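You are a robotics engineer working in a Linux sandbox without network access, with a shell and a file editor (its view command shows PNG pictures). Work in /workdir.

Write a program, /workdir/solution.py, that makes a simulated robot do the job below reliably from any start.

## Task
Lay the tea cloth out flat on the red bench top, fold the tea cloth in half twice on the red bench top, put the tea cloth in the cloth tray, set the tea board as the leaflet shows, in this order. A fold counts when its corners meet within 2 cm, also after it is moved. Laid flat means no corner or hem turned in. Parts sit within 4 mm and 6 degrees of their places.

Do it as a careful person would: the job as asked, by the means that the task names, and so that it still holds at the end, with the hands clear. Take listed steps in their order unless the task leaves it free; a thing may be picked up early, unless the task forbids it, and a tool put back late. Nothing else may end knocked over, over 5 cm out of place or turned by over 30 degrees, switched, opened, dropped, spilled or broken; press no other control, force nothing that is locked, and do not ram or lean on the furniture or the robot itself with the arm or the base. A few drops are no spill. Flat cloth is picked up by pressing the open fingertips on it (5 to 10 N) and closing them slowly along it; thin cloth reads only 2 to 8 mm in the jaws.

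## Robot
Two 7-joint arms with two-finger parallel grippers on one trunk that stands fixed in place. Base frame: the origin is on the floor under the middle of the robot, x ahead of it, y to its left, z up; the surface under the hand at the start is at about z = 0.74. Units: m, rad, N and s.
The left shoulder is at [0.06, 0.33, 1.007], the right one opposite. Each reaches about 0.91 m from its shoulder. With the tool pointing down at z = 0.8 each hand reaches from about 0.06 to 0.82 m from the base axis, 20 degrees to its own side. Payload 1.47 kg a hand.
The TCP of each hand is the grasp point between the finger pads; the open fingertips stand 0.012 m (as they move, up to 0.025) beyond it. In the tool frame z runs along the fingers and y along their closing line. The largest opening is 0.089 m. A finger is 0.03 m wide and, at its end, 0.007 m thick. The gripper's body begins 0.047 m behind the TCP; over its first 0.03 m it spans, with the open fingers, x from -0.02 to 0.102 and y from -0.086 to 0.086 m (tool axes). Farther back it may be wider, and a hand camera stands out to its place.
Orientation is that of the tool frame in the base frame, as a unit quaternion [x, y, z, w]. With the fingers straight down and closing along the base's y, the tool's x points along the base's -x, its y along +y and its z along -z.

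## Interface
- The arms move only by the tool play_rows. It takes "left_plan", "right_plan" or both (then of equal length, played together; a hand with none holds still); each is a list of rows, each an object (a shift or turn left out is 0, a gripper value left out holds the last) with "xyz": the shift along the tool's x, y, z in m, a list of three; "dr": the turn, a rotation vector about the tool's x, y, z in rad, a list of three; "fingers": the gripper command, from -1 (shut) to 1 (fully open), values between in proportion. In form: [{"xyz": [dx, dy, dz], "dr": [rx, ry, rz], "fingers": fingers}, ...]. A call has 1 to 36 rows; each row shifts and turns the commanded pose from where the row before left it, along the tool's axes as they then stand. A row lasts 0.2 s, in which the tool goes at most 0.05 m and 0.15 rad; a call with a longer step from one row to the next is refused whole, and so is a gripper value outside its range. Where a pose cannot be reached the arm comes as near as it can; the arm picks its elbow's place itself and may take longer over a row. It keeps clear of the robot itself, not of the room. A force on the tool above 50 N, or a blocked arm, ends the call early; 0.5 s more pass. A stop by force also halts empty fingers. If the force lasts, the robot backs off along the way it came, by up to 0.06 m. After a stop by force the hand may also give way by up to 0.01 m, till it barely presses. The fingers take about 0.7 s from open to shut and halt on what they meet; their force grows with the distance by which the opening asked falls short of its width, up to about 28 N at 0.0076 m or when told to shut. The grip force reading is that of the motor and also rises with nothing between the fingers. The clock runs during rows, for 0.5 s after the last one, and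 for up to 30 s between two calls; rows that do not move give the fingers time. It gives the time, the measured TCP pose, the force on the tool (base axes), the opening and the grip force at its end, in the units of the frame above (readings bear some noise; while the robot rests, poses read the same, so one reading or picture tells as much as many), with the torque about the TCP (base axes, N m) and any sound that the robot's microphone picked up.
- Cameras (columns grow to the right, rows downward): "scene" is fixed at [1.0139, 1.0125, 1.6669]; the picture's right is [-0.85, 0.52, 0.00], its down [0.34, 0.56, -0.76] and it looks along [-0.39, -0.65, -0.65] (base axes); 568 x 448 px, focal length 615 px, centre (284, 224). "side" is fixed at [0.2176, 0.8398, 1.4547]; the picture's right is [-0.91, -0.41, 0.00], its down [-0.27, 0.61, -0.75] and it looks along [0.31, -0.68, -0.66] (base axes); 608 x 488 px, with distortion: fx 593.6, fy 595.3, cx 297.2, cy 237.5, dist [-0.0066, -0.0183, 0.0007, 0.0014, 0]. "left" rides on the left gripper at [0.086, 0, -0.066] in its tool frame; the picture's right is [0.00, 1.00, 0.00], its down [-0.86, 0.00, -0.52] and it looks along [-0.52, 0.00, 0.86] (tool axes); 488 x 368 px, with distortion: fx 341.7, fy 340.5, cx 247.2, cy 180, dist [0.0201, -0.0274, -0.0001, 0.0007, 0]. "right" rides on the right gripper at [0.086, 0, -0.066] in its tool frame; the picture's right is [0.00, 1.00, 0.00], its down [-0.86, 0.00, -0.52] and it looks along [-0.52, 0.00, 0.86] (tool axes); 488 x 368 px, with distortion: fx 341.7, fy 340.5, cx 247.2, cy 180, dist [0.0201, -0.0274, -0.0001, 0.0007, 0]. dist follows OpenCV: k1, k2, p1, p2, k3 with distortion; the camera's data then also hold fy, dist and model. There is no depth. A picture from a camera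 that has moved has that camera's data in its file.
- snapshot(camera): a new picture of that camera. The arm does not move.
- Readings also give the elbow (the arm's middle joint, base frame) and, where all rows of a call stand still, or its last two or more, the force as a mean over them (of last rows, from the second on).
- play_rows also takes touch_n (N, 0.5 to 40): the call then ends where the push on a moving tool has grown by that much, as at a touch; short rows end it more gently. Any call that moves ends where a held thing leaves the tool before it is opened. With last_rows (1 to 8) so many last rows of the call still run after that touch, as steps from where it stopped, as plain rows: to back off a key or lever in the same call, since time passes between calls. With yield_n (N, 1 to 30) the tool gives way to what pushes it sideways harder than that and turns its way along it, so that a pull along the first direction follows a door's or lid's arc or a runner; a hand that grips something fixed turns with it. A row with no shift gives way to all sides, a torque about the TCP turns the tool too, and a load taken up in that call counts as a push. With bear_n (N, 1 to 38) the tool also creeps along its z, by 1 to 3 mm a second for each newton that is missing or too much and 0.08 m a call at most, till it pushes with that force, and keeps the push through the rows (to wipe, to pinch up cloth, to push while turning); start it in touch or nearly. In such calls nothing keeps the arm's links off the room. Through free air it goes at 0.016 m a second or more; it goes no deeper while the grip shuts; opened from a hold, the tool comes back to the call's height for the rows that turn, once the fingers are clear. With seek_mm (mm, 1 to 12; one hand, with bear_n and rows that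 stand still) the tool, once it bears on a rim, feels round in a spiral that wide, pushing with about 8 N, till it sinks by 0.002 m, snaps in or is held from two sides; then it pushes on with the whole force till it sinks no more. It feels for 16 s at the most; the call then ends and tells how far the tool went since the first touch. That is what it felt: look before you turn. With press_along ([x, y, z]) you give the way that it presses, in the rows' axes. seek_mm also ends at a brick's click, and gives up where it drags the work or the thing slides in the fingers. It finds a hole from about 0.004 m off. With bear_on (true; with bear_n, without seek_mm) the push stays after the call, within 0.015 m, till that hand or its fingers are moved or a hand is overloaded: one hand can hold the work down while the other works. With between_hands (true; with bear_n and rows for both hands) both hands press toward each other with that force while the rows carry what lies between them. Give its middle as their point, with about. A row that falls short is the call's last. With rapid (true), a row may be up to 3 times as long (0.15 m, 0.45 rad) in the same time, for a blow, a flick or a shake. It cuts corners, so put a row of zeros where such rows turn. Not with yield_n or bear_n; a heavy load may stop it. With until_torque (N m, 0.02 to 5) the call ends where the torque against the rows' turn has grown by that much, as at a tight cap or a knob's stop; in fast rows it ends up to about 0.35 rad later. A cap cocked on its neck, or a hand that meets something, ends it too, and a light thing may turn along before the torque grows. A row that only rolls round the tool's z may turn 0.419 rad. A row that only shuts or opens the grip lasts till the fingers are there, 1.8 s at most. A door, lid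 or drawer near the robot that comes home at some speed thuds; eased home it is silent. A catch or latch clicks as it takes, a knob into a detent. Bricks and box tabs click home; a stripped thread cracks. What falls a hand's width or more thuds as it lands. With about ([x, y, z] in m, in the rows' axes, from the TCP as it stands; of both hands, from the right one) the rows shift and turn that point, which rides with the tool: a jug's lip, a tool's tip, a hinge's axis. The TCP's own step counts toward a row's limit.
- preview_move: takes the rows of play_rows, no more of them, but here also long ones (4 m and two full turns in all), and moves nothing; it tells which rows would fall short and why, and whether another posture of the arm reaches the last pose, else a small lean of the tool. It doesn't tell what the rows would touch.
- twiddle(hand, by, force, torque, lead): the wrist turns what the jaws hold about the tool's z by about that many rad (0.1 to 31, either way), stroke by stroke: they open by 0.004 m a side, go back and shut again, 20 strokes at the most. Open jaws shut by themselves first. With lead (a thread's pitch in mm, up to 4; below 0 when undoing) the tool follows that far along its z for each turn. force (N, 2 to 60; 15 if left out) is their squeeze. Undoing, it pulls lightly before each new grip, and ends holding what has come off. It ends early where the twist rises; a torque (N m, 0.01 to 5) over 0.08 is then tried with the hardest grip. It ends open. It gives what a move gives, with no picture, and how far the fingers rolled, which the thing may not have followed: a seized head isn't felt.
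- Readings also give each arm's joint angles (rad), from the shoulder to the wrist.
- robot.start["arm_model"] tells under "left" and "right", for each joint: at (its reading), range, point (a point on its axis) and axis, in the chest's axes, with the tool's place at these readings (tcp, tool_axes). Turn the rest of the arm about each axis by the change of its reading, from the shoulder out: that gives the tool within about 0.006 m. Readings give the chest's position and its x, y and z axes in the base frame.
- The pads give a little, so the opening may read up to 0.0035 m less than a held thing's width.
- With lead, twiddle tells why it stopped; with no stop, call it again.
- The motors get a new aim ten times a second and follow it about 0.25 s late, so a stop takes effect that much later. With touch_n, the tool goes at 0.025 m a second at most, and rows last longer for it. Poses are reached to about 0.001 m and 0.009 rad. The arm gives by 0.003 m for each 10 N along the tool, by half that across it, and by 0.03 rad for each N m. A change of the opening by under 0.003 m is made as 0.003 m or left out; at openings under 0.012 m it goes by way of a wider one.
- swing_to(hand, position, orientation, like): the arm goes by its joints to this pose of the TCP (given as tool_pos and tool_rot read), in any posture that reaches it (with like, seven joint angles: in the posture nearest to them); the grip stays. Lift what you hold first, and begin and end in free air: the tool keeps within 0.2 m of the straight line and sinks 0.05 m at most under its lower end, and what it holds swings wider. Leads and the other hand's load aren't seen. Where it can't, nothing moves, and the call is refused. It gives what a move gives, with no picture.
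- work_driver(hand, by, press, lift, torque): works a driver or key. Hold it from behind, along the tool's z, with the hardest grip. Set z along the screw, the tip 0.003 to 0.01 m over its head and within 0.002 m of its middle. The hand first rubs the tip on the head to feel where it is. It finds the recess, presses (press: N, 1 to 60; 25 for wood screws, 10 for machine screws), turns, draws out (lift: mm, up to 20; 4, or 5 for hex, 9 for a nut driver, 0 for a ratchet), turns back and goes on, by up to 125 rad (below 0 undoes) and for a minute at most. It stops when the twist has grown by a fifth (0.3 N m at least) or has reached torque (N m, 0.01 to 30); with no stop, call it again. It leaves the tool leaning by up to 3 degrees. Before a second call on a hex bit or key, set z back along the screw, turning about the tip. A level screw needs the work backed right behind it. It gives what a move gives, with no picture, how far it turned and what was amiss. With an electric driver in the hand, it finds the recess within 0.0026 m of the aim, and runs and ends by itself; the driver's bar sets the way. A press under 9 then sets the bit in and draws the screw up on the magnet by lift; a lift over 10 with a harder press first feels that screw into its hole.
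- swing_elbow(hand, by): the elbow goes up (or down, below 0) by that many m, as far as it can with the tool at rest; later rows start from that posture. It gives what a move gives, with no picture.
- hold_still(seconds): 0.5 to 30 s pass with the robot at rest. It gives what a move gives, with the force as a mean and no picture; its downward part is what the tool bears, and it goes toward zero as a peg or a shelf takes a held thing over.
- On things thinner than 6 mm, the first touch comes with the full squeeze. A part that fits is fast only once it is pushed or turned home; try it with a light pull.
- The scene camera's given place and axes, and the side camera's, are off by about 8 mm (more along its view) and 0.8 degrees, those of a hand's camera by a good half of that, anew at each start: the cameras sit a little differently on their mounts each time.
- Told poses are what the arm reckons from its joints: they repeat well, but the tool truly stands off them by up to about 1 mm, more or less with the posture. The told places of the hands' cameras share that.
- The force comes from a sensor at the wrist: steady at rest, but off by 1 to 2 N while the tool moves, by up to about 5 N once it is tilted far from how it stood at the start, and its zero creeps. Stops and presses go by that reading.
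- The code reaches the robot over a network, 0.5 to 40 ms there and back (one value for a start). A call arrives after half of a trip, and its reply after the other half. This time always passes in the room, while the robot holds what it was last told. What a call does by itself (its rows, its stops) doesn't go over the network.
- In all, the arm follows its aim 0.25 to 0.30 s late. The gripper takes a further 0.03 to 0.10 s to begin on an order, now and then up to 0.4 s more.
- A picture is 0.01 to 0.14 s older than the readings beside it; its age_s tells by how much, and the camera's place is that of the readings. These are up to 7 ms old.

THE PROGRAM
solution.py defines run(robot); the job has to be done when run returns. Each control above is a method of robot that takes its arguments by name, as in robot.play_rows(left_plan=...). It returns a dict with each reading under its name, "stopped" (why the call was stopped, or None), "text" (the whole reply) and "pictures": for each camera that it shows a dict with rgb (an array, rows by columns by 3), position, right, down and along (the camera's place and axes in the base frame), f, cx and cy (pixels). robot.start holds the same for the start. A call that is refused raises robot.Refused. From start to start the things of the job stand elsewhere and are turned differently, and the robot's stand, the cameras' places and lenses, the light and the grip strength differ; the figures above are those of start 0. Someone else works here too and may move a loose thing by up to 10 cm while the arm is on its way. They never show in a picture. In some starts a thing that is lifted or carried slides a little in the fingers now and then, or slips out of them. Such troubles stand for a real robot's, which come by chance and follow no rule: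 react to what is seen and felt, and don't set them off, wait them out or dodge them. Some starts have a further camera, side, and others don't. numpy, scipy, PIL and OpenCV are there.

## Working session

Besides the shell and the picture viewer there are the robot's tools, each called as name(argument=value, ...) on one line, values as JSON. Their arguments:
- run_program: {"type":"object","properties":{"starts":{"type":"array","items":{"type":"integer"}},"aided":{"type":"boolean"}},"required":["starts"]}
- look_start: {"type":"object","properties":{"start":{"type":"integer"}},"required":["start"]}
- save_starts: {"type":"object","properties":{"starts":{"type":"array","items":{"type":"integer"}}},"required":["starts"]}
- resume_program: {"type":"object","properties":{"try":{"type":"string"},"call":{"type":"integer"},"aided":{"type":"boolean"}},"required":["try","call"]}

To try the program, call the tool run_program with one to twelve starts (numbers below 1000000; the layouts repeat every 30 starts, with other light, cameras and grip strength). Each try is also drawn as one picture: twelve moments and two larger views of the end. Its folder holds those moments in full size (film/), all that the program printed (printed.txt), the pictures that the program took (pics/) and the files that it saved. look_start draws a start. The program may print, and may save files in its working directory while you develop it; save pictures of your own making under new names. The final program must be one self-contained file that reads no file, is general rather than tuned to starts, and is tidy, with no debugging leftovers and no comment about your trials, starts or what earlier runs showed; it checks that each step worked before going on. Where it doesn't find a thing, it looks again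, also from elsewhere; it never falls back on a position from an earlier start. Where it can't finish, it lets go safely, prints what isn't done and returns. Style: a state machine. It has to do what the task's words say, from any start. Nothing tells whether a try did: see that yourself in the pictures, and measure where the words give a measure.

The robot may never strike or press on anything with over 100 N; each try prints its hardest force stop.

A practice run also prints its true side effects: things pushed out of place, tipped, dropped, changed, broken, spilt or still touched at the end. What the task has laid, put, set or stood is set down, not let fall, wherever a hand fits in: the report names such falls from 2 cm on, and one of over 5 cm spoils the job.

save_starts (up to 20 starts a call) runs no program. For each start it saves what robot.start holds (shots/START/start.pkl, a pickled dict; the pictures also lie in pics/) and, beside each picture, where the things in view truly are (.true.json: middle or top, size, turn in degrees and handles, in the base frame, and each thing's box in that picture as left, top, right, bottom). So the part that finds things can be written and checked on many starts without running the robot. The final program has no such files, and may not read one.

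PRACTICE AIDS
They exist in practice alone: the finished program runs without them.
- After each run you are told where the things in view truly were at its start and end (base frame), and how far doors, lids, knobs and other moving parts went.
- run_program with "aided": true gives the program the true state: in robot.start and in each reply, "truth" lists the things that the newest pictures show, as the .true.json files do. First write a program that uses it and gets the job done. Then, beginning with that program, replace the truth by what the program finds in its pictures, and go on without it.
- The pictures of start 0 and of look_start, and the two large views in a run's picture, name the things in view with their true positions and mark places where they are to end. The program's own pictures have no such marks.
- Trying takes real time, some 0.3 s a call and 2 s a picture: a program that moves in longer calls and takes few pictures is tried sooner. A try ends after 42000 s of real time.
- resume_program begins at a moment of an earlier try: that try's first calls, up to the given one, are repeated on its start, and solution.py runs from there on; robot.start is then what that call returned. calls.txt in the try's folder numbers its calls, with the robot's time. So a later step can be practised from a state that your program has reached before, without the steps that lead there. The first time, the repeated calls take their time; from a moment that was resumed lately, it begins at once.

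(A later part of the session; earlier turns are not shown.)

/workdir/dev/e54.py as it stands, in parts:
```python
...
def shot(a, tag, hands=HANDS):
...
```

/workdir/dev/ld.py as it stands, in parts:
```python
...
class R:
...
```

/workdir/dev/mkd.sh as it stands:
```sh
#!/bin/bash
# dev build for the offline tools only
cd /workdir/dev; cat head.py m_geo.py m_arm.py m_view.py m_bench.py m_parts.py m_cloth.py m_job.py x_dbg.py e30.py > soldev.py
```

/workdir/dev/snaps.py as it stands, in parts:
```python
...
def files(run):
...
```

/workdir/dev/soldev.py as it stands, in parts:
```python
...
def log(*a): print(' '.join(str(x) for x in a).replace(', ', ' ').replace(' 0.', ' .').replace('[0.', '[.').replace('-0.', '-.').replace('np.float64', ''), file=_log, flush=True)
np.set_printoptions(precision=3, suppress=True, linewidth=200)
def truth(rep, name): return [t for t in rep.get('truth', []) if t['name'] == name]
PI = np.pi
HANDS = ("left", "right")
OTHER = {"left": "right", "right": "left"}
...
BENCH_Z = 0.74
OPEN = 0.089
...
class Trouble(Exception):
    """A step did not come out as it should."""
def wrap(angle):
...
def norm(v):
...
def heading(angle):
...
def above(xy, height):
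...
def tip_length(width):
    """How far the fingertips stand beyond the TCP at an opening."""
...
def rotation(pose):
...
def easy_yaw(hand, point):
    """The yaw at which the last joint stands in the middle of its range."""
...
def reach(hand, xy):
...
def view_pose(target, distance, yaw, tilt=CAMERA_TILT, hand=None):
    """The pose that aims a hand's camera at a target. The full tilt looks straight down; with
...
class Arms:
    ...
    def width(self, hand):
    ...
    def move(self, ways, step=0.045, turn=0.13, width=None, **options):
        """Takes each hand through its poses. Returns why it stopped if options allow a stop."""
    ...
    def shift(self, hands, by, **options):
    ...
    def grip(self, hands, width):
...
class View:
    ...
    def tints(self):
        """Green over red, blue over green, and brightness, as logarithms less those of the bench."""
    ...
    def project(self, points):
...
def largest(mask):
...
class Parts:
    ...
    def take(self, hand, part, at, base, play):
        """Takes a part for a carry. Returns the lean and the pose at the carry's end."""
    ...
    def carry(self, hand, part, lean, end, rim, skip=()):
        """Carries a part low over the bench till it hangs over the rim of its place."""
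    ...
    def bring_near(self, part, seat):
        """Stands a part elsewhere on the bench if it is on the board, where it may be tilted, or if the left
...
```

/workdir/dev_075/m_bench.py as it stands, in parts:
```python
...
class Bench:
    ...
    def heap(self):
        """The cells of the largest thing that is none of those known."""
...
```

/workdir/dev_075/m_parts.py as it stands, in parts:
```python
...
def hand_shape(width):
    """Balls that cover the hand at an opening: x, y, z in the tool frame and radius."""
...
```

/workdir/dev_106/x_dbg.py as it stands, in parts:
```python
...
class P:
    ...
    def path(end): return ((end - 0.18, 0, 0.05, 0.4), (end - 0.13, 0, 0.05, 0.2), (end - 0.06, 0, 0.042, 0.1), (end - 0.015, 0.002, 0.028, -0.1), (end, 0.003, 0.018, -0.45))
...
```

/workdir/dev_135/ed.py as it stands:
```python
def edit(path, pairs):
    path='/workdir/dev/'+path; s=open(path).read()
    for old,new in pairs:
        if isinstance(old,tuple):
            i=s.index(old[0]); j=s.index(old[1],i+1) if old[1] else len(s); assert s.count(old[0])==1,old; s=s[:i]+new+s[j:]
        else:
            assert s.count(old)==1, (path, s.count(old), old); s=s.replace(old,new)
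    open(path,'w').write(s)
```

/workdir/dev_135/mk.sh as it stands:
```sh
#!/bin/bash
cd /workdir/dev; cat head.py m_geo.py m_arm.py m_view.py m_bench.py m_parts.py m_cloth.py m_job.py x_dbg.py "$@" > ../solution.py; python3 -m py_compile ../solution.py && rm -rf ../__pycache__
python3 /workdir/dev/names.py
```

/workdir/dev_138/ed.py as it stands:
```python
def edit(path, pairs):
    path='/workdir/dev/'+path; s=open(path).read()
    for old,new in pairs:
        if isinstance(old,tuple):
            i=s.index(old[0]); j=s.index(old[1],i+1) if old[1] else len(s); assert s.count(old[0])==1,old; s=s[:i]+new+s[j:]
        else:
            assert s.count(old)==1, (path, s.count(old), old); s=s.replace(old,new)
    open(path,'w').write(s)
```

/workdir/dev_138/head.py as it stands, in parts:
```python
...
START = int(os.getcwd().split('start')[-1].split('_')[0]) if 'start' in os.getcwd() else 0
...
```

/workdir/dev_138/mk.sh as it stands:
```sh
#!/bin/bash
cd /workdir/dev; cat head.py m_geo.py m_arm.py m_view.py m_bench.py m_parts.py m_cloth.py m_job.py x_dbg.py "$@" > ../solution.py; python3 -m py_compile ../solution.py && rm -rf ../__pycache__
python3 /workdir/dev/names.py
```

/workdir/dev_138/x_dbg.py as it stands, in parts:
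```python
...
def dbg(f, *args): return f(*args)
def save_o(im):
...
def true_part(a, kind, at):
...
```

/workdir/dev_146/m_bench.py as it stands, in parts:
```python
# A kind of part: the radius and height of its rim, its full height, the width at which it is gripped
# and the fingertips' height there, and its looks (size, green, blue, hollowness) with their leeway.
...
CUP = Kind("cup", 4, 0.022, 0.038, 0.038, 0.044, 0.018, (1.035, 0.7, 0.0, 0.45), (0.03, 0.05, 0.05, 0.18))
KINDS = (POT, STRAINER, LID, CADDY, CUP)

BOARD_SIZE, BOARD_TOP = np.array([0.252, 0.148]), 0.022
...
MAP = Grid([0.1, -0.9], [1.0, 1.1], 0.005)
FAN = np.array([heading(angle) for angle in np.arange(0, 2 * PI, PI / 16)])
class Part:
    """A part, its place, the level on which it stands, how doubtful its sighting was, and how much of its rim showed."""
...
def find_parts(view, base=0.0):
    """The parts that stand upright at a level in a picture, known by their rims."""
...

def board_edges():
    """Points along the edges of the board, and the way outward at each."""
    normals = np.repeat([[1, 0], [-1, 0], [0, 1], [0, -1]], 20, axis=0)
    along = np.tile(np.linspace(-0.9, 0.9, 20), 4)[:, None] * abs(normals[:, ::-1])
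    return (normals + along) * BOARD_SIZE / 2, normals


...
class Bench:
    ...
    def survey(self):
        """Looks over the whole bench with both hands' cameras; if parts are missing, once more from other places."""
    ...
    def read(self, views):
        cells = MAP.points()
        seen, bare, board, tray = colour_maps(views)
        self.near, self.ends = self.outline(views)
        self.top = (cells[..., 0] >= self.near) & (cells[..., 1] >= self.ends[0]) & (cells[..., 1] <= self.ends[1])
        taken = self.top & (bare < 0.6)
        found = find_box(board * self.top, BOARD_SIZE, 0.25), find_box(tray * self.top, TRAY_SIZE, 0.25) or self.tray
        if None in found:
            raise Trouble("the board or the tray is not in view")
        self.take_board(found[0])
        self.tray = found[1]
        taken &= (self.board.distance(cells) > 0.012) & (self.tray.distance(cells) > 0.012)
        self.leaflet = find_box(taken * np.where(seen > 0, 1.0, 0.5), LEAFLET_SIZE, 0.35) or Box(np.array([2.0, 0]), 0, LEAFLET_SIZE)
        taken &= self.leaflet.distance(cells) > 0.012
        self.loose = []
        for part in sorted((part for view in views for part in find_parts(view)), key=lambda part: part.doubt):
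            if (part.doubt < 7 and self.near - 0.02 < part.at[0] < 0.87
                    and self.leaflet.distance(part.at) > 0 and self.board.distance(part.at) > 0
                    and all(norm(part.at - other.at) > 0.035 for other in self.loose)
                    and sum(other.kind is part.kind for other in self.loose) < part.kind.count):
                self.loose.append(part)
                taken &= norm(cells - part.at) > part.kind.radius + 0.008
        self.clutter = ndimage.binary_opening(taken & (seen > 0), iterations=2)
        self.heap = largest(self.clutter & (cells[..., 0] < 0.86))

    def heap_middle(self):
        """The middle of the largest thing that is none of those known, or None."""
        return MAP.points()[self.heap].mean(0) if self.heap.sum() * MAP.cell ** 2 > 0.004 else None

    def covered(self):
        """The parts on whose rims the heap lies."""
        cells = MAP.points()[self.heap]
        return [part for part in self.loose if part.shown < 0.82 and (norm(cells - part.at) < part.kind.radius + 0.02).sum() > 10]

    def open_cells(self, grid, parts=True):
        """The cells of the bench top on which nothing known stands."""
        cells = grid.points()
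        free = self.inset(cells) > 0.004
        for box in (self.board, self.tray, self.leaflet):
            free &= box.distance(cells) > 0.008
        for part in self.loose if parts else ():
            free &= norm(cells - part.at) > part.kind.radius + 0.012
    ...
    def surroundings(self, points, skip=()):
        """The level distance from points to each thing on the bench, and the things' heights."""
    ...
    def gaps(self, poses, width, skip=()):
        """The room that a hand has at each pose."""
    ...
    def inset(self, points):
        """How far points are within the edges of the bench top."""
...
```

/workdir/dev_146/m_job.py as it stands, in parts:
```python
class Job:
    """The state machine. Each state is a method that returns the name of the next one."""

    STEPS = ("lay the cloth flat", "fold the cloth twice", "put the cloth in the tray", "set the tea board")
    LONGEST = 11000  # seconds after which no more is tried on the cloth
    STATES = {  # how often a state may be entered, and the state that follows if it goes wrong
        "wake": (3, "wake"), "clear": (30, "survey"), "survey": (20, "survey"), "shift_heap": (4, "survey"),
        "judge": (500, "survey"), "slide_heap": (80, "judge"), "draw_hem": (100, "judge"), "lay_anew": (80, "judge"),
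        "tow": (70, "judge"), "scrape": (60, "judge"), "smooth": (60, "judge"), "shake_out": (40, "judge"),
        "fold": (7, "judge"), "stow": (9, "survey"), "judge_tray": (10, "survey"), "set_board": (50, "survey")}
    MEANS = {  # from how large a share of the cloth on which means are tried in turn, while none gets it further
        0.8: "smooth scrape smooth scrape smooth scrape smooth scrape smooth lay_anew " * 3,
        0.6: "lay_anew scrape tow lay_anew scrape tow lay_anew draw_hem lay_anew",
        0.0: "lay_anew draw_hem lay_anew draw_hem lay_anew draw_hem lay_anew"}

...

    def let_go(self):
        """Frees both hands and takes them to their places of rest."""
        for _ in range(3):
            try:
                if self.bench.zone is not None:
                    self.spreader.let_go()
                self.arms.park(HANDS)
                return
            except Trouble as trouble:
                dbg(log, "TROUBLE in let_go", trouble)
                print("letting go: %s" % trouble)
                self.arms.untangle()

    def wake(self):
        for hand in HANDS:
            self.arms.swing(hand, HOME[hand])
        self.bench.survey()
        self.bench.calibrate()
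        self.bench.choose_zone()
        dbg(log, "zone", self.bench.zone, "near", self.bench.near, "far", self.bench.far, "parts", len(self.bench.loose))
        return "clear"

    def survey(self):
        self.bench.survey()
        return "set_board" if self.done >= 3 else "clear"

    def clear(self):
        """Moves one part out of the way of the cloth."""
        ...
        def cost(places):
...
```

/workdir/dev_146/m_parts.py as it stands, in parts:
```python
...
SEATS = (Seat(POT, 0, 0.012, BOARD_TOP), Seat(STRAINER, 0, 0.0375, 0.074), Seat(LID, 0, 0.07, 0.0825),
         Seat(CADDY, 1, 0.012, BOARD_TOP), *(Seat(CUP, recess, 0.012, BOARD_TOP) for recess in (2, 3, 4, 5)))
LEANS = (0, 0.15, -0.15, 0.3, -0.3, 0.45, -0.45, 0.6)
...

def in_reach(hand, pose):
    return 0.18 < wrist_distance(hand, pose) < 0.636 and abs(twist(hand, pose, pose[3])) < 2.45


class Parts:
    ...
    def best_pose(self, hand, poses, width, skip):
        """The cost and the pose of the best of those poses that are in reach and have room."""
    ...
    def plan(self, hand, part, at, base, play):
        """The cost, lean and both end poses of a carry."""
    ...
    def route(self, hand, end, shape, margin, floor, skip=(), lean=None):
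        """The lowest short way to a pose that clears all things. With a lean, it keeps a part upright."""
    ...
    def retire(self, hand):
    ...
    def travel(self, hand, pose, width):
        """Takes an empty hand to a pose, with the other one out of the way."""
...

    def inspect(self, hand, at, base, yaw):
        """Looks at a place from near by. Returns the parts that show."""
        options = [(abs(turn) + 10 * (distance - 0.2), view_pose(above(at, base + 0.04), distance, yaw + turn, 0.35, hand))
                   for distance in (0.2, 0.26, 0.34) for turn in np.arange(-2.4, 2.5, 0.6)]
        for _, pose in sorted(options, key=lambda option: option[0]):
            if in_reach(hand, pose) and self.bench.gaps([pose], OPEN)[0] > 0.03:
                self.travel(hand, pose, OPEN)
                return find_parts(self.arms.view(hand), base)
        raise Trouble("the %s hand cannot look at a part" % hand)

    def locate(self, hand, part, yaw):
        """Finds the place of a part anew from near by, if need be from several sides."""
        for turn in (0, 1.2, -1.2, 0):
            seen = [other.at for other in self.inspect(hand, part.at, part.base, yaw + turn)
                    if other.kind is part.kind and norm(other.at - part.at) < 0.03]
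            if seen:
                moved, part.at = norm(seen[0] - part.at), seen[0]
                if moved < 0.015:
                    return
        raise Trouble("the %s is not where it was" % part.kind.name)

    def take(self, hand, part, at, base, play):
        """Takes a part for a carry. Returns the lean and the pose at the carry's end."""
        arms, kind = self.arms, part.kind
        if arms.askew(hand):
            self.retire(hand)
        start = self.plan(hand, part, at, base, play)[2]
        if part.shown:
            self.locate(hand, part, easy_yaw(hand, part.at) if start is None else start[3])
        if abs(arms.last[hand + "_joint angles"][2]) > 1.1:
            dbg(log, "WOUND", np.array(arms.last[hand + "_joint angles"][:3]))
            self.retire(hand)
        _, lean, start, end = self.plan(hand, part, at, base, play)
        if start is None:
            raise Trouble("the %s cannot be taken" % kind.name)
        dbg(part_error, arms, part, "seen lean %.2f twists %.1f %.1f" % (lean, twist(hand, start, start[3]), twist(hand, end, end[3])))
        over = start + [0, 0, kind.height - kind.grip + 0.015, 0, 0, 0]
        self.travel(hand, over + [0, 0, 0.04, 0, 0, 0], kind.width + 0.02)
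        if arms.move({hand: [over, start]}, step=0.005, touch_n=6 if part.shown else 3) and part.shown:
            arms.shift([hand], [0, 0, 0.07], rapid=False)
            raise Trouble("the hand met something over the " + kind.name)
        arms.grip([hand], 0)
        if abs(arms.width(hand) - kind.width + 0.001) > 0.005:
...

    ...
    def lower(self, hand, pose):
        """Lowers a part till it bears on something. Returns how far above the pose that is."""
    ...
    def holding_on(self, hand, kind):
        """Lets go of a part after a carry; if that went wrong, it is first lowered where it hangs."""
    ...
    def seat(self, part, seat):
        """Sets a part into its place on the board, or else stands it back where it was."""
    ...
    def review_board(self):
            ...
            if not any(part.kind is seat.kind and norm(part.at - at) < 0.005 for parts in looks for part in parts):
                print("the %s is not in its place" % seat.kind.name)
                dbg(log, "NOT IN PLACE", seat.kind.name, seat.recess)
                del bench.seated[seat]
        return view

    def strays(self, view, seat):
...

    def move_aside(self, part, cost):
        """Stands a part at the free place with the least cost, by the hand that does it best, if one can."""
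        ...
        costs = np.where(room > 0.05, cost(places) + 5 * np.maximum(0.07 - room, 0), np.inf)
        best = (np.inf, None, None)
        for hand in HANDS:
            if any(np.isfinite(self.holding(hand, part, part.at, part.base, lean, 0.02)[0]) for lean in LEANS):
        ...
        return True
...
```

View /workdir/view/a.png

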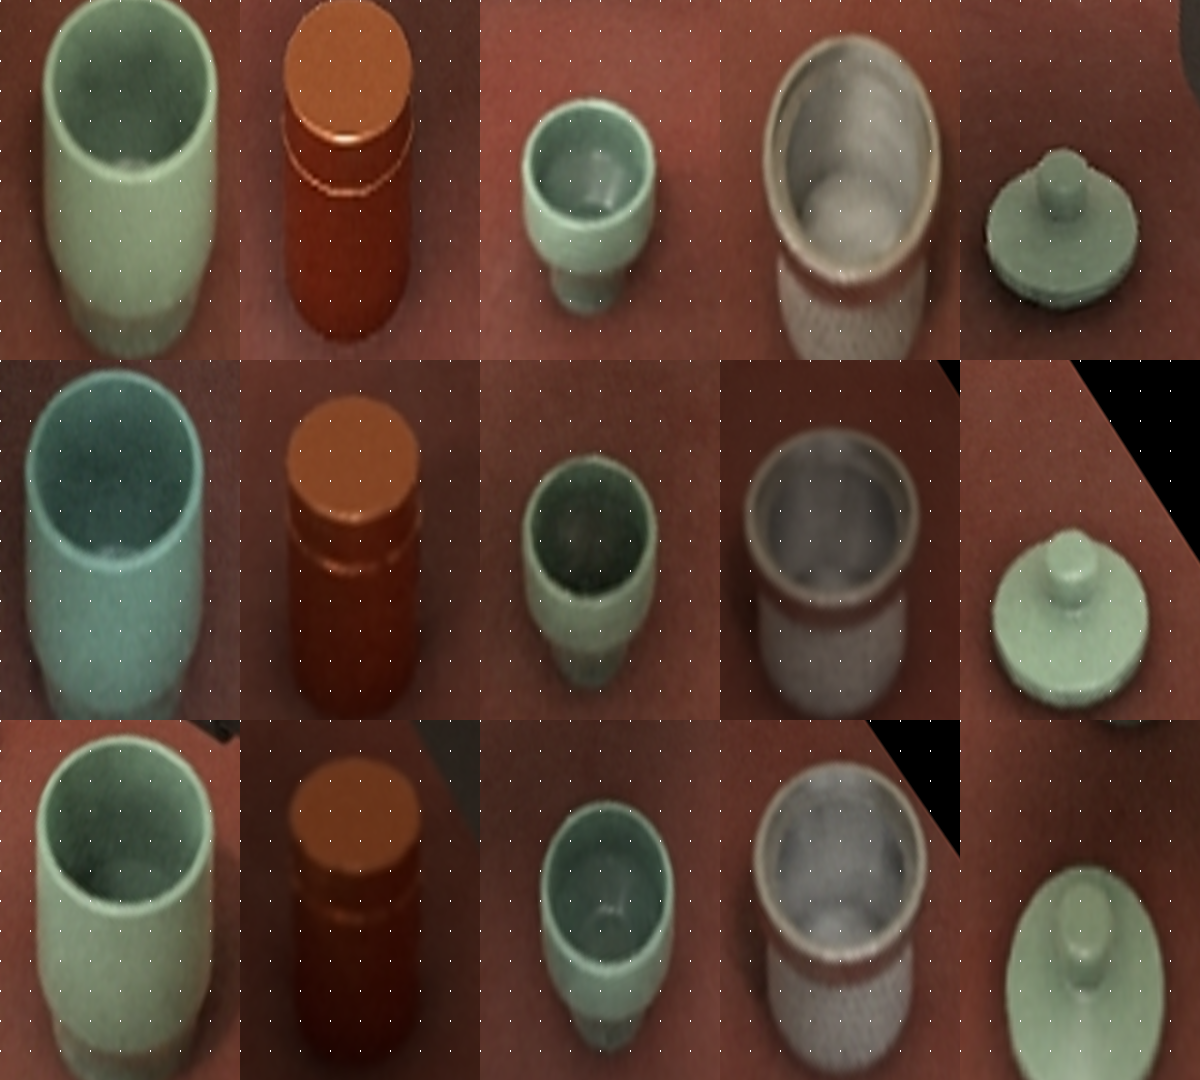

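```bash
cd /workdir/dev; python3 - <<'E'
from ed import edit
edit('m_bench.py',[(("# A kind of part:","KINDS = ("),'''# A kind of part: the radius and height of its rim, its full height, the radius of its foot and the height at which it is full, the width
# at which it is gripped and the fingertips' height there, and its looks (size, green, blue, hollowness) with their leeway.
Kind = namedtuple("Kind", "name count radius rim height foot waist width grip looks leeway")
POT = Kind("pot", 1, 0.029, 0.062, 0.062, 0.023, 0.02, 0.058, 0.035, (1.02, 0.69, 0.0, 0.65), (0.03, 0.05, 0.05, 0.25))
STRAINER = Kind("strainer", 1, 0.029, 0.045, 0.045, 0.023, 0.034, 0.058, 0.037, (1.015, 0.49, 0.11, 0.13), (0.03, 0.04, 0.05, 0.15))
LID = Kind("lid", 1, 0.0255, 0.009, 0.03, 0.0255, 0.0, 0.017, 0.019, (1.02, 0.65, 0.02, -0.09), (0.03, 0.04, 0.05, 0.08))
CADDY = Kind("caddy", 1, 0.022, 0.064, 0.064, 0.021, 0.047, 0.044, 0.036, (0.98, 0.0, -0.3, -0.1), (0.03, 0.12, 0.1, 0.1))
CUP = Kind("cup", 4, 0.022, 0.038, 0.038, 0.012, 0.021, 0.044, 0.018, (1.035, 0.7, 0.0, 0.45), (0.03, 0.05, 0.05, 0.18))
'''),
('''def board_edges():''','''def coloured(view, kind):
    """The pixels that have the colour of a kind of part."""
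    green, blue, _ = np.moveaxis(view.tints(), -1, 0)
    return ((green < 0.06) & (blue < -0.17) if kind is CADDY else (green > 0.38) & (blue > -0.15)) & (view.clear > 0)


def rings_of(posture, levels, radii):
    """Points on circles about the axis of a part. Its posture is its middle, and the bearing and the angle by which it is tilted."""
    points = np.dstack([np.multiply.outer(radii, FAN), np.outer(levels, np.ones(len(FAN)))])
    return posture[:3] + points @ Rot.from_euler("ZY", posture[3:]).as_matrix().T


def seam_strength(view, posture):
    """How much the seam of the caddy's lid shows where it should in a posture."""
    rings = rings_of(posture, CADDY.waist - CADDY.height / 2 + np.linspace(-0.008, 0.008, 33), np.full(33, CADDY.radius))
    facing = np.argsort(norm(rings[0] - view.eye))[:9]
    light = cv2.remap(view.tints()[..., 2], view.project(rings[:, facing]).astype(np.float32), None, cv2.INTER_LINEAR)
    return abs(ndimage.gaussian_filter1d(light.mean(1), 1.5, order=2))[5:-5].max()


def fit_posture(views, kind, at):
    """The posture in which a part fits its outlines in some pictures, or None."""
    spot, outlines = above(at, 0.03), []
    for view in views:
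        pixels = np.moveaxis(np.indices(view.clear.shape)[::-1], 0, -1)
        near = norm(pixels - view.project(spot)) < 0.06 * view.K[0, 0] / norm(spot - view.eye)
        mask = ndimage.binary_opening(coloured(view, kind) & near, iterations=2)
        outlines.append((pixels[largest(ndimage.binary_closing(mask, iterations=4))] @ FAN.T).max(0, initial=-1000))

    def misfit(posture):
        points = rings_of(posture, np.array([0, kind.waist, kind.height]) - kind.height / 2, [kind.foot, kind.radius, kind.radius])
        return np.concatenate([(view.project(points) @ FAN.T).max((0, 1)) - outline for view, outline in zip(views, outlines)])

    fit = min((optimize.least_squares(misfit, np.r_[spot, bearing, tilt], loss="soft_l1", x_scale=[0.02, 0.02, 0.02, 1, 1])
               for bearing in np.arange(0, 2 * PI, PI / 4) for tilt in (0.7, 1.5)), key=lambda fit: fit.cost)
    posture = np.r_[fit.x[:3], fit.x[3] + PI * (wrap(fit.x[4]) < 0), abs(wrap(fit.x[4]))]
    if kind is CADDY and abs(posture[4] - PI / 2) < 0.7:
        posture = max((posture, posture * [1, 1, 1, 1, -1] + [0, 0, 0, PI, PI]), key=lambda own: sum(seam_strength(view, own) for view in views))
    dbg(log, "posture", kind.name, posture, "misfit %.1f" % np.median(abs(fit.fun)))
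    return posture if np.median(abs(fit.fun)) < 3 else None


def board_edges():'''),
('''        self.heap = largest(self.clutter & (cells[..., 0] < 0.86))
''','''        self.heap = largest(self.clutter & (cells[..., 0] < 0.86))
        self.patches = list(self.odd_patches(views))

    def odd_patches(self, views):
        """The kinds of which a part is missing while their colour shows away from all known things, and where."""
        cells, known = MAP.points(), self.loose + list(self.seated.values())
        free = self.top & (cells[..., 0] < 0.86) & (self.leaflet.distance(cells) > 0.012) & (self.tray.distance(cells) > -0.01)
        if self.heap_middle() is not None:
            free &= ~ndimage.binary_dilation(self.heap, iterations=3)
        for part in known:
            free &= norm(cells - part.at) > part.kind.radius + 0.012
        for kind in (POT, STRAINER, CADDY, CUP):
            if sum(part.kind is kind for part in known) < kind.count:
                votes, seen = np.sum([view.plan(MAP, BENCH_Z + 0.03, coloured(view, kind).astype(np.float32)) for view in views], axis=0)
                patch = largest(free & (votes > 0.6 * seen))
                if patch.sum() * MAP.cell ** 2 > 0.0005:
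                    yield kind, cells[patch].mean(0)
''')])
edit('m_parts.py',[
('''def in_reach(hand, pose):''','''def axis_pose(kind, posture, yaw, lean):
    """The pose that holds a part in any posture, with the fingertips a little beyond its axis."""
    pose = np.r_[rings_of(posture, [min(kind.grip + 0.01, kind.height - 0.006) - kind.height / 2], [0])[0, 0], yaw, -lean * heading(yaw)]
    pose[:3] -= (tip_length(kind.width) - 0.009) * rotation(pose)[:, 2]
    return pose


def in_reach(hand, pose):'''),
(('''    def inspect(self, hand, at, base, yaw):''','''    def locate('''),'''    def close_view(self, hand, at, base, yaw, tilt):
        """A picture of a place from near by."""
        options = [(abs(turn) + 10 * (distance - 0.2), view_pose(above(at, base + 0.04), distance, yaw + turn, tilt, hand))
                   for distance in (0.2, 0.26, 0.34) for turn in np.arange(-2.4, 2.5, 0.6)]
        for _, pose in sorted(options, key=lambda option: option[0]):
            if in_reach(hand, pose) and self.bench.gaps([pose], OPEN)[0] > 0.03:
                self.travel(hand, pose, OPEN)
                return self.arms.view(hand)
        raise Trouble("the %s hand cannot look at a part" % hand)

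    def inspect(self, hand, at, base, yaw):
        return find_parts(self.close_view(hand, at, base, yaw, 0.35), base)

'''),
(('''        over = start + [0, 0, kind.height''','''    def let_go('''),'''        self.grasp(hand, kind, start, part.shown)
        return lean, end

    def grasp(self, hand, kind, pose, shown=True):
        """Comes down on a part and shuts the jaws. One that did not show is taken wherever the hand meets something."""
        arms, over = self.arms, pose + [0, 0, kind.height - kind.grip + 0.015, 0, 0, 0]
        self.travel(hand, over + [0, 0, 0.04, 0, 0, 0], kind.width + 0.02)
        if arms.move({hand: [over, pose]}, step=0.005, touch_n=6 if shown else 3) and shown:
            arms.shift([hand], [0, 0, 0.07], rapid=False)
            raise Trouble("the hand met something over the " + kind.name)
        arms.grip([hand], 0)
        if abs(arms.width(hand) - kind.width + 0.001) > 0.005:
            dbg(log, "width", arms.width(hand))
            self.let_go(hand, kind.width + 0.02)
            raise Trouble("the grip on the %s is not right" % kind.name)

'''),
('''                print("the %s is not in its place" % seat.kind.name)
                dbg(log, "NOT IN PLACE", seat.kind.name, seat.recess)
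                del bench.seated[seat]
''','''                del bench.seated[seat]
                raise Trouble("the %s is not in its place" % seat.kind.name)
'''),
(('''    def move_aside(self, part, cost):''','''        best = (np.inf, None, None)
        for hand in HANDS:'''),'''    def free_places(self, cost, skip=()):
        """Places on the bench, and their costs with the want of room added."""
        places = MAP.points()[::4, ::4].reshape(-1, 2)
        places = places[self.bench.inset(places) > 0.05]
        distances, heights = self.bench.surroundings(places, skip)
        room = (distances - np.where(heights > 0.066, 0.05, 0)).min(-1)
        return places, np.where(room > 0.05, cost(places) + 5 * np.maximum(0.07 - room, 0), np.inf)

    def raising(self, hand, kind, posture):
        """The cost, the hand and both end poses for taking a fallen part and standing it on the bench. The hand
        tips about its closing line; where it cannot tip all the way, the part settles by the rest."""
        places, costs = self.free_places(lambda places: norm(places - posture[:2]) + 5 * np.maximum(abs(reach(hand, places) - 0.5) - 0.06, 0))
        best = (np.inf, hand, None, None)
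        for sense, lean in product((1, -1), LEANS):
            first, start = self.best_pose(hand, [axis_pose(kind, posture, posture[3] + PI * (sense > 0), lean)], kind.width + 0.02, ())
            last = np.clip(lean + sense * posture[4], -0.6, 1.0)
            rest = abs(lean + sense * posture[4] - last)
            first += 10 * rest + abs(last) + 0.5 * abs(lean)
            for index in np.argsort(costs)[:60:6]:
                if rest < 0.45 and first + costs[index] < best[0]:
                    upright, yaw = np.r_[above(places[index], kind.height / 2), 0, 0], easy_yaw(hand, places[index])
                    poses = [axis_pose(kind, upright, yaw + side * turn, last) for side in (-1, 1) for turn in (1.3, PI / 2)]
                    second, end = self.best_pose(hand, poses, kind.width + 0.02, ())
                    best = min(best, (first + second + costs[index], hand, start, end), key=lambda option: option[0])
        return best

    def raise_up(self, kind, at):
        """Looks whether a part has fallen over at a place, and stands it up. Returns whether it did."""
        arms, hand = self.arms, min(HANDS, key=lambda hand: abs(reach(hand, at) - 0.45))
        posture = fit_posture([self.close_view(hand, at, 0, easy_yaw(hand, at) + turn, 0.1) for turn in (-1.8, 0, 1.8)], kind, at)
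        dbg(posture_error, self, kind, at, posture)
        if posture is None or posture[4] < 0.35:
            return False
        self.bench.clutter &= norm(MAP.points() - posture[:2]) > 0.07
        _, hand, start, end = min((self.raising(hand, kind, posture) for hand in HANDS), key=lambda option: option[0])
        dbg(log, "raising", hand, start, end)
        if start is None:
            return False
        self.retire(hand)
        self.grasp(hand, kind, start)
        shape = np.vstack([hand_shape(kind.width), np.r_[(posture[:3] - start[:3]) @ rotation(start), np.hypot(kind.radius, kind.height / 2)]])
        with self.holding_on(hand, kind):
            arms.shift([hand], [0, 0, 0.02], step=0.01)
            hover = end + [0, 0, 0.018, 0, 0, 0]
            arms.move({hand: [*self.route(hand, hover, shape, 0.005, 0), hover]}, step=0.02)
            self.lower(hand, end)
        self.retire(hand)
        return True

    def move_aside(self, part, cost):
        """Stands a part at the free place with the least cost, by the hand that does it best, if one can."""
        places, costs = self.free_places(cost, [part])
''')])
edit('m_job.py',[('''"survey": (20, "survey"), "shift_heap": (4, "survey"),''','''"survey": (36, "survey"), "raise_part": (36, "survey"), "shift_heap": (4, "survey"),'''),
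('''        self.bench.survey()
        return "set_board" if self.done >= 3 else "clear"
''','''        self.bench.survey()
        if self.bench.patches and self.lately["raise_part"] < 8:
            return "raise_part"
        return "set_board" if self.done >= 3 else "clear"

    def raise_part(self):
        """Stands up a part that has fallen over."""
        if any(self.parts.raise_up(*patch) for patch in self.bench.patches):
            return "survey"
        return "set_board" if self.done >= 3 else "clear"
''')])
E
cat >> x_dbg.py <<'E'
def posture_error(P, kind, at, posture):
    a = P.arms; t = true_part(a, kind, at); save_o(a.shot['pictures'][next(iter(a.shot['pictures']))]['rgb'][..., ::-1])
    log('   true', t and (t['centre'], t['tilt'], t['yaw']))
E
./mkd.sh; cd ..; python3 - <<'E'
import sys,time; sys.path.insert(0,'/workdir/dev')
from trayl import *
D=files('146_start654'); V=[view(D[n][0][:-3]+'json') for n in (581,584,587)]
t=time.time(); p=S.fit_posture(V,S.CADDY,np.array([.46,.35])); print(p,np.degrees(p[3:]),time.time()-t)
for q in (p,p*[1,1,1,1,-1]+[0,0,0,S.PI,S.PI]): print([round(float(1000*S.seam_strength(v,q)),1) for v in V])
N=[n for n in sorted(D) if n>590]; V=[view(D[n][0][:-3]+'json') for n in N[:26]]
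j=S.Job(R()); b=j.bench; b.read(V); print(b.patches and [(k.name,a) for k,a in b.patches])
for s in S.SEATS[:3]: b.seated[s]=S.Part(s.kind,np.array([.417,.442]),s.base)
t=time.time(); b.read(V); print([(k.name,a) for k,a in b.patches],time.time()-t, b.heap_middle(), b.heap.sum())
E
```

```text
clock 19:58:23
posture caddy [.466 .346 .785 3.138 1.   ] misfit 2.3
[0.466 0.346 0.785 3.138 1.   ] [179.805  57.323] 0.7406246662139893
[6.0, 9.8, 28.9]
[2.1, 2.1, 1.6]
[('pot', array([0.409, 0.445])), ('strainer', array([0.409, 0.445])), ('caddy', array([0.462, 0.347]))]
[('caddy', array([0.462, 0.347]))] 19.8388991355896 None 0
```

```bash
cd /workdir/dev; python3 - <<'E'
from ed import edit
edit('m_bench.py',[('''        if self.heap_middle() is not None:
            free &=''','''        if self.heap.sum() * MAP.cell ** 2 > 0.009:
            free &=''')])
E
cat > e58.py <<'E'
STOP_AT, RESUME, CAP, CORNER_SHOTS, RESUMED_STOP = ('set_board',), {}, 800, False, ()
_wake, _fit = Job.wake, fit_posture
def fit_posture(views, kind, at):
    pickle.dump(([v.__dict__ for v in views], kind.name, at), open('fallen%02d.pkl' % (save_o.n + 1), 'wb'))
    return _fit(views, kind, at)
def wake(self):
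    _wake(self)
    P, a, b = self.parts, self.arms, self.bench; rng = np.random.default_rng(START)
    kind = (CADDY, CUP, CADDY, CUP, POT, STRAINER)[START % 6]
    part = min((p for p in b.loose if p.kind is kind), key=lambda p: reach('left', p.at))
    seat = next(s for s in SEATS if s.kind is kind)
    for _ in range(2): P.bring_near(part, seat)
    if START % 12 in (2, 3, 9):
        at, base = b.board.centre + [0.02, 0], BOARD_TOP
    else:
        places, costs = P.free_places(lambda q: norm(q - part.at) + 5 * abs(reach('left', q) - 0.5) + 5 * np.maximum(0.18 - b.inset(q), 0), [part]); at, base = places[np.argmin(costs)], 0
    lean, end = P.take('left', part, at, base, 0.02)
    with P.holding_on('left', kind):
        P.carry('left', part, lean, end, base)
        a.shift(['left'], [0, 0, 0.1])
        up = np.r_[above(at, base + kind.height / 2), 0, 0]
        poses = [axis_pose(kind, up, easy_yaw('left', at) + s * t, min(lean + 1.05, 1.15)) for s in rng.permutation([1, -1]) for t in rng.permutation([0.9, 1.3, 1.6])]
        pose = poses[np.argmax(np.minimum(b.gaps(poses, 0.07, [part]), 0.03))]
        a.move({'left': [pose + [0, 0, 0.1, 0, 0, 0], pose + [0, 0, 0.02, 0, 0, 0]]}, step=0.02)
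        P.lower('left', pose)
        a.grip(['left'], OPEN)
    a.shift(['left'], [0, 0, 0.1]); P.retire('left')
    self.done = 3
    return 'survey'
Job.wake = wake
E
./mk.sh e58.py
```

```text
(no output)
```

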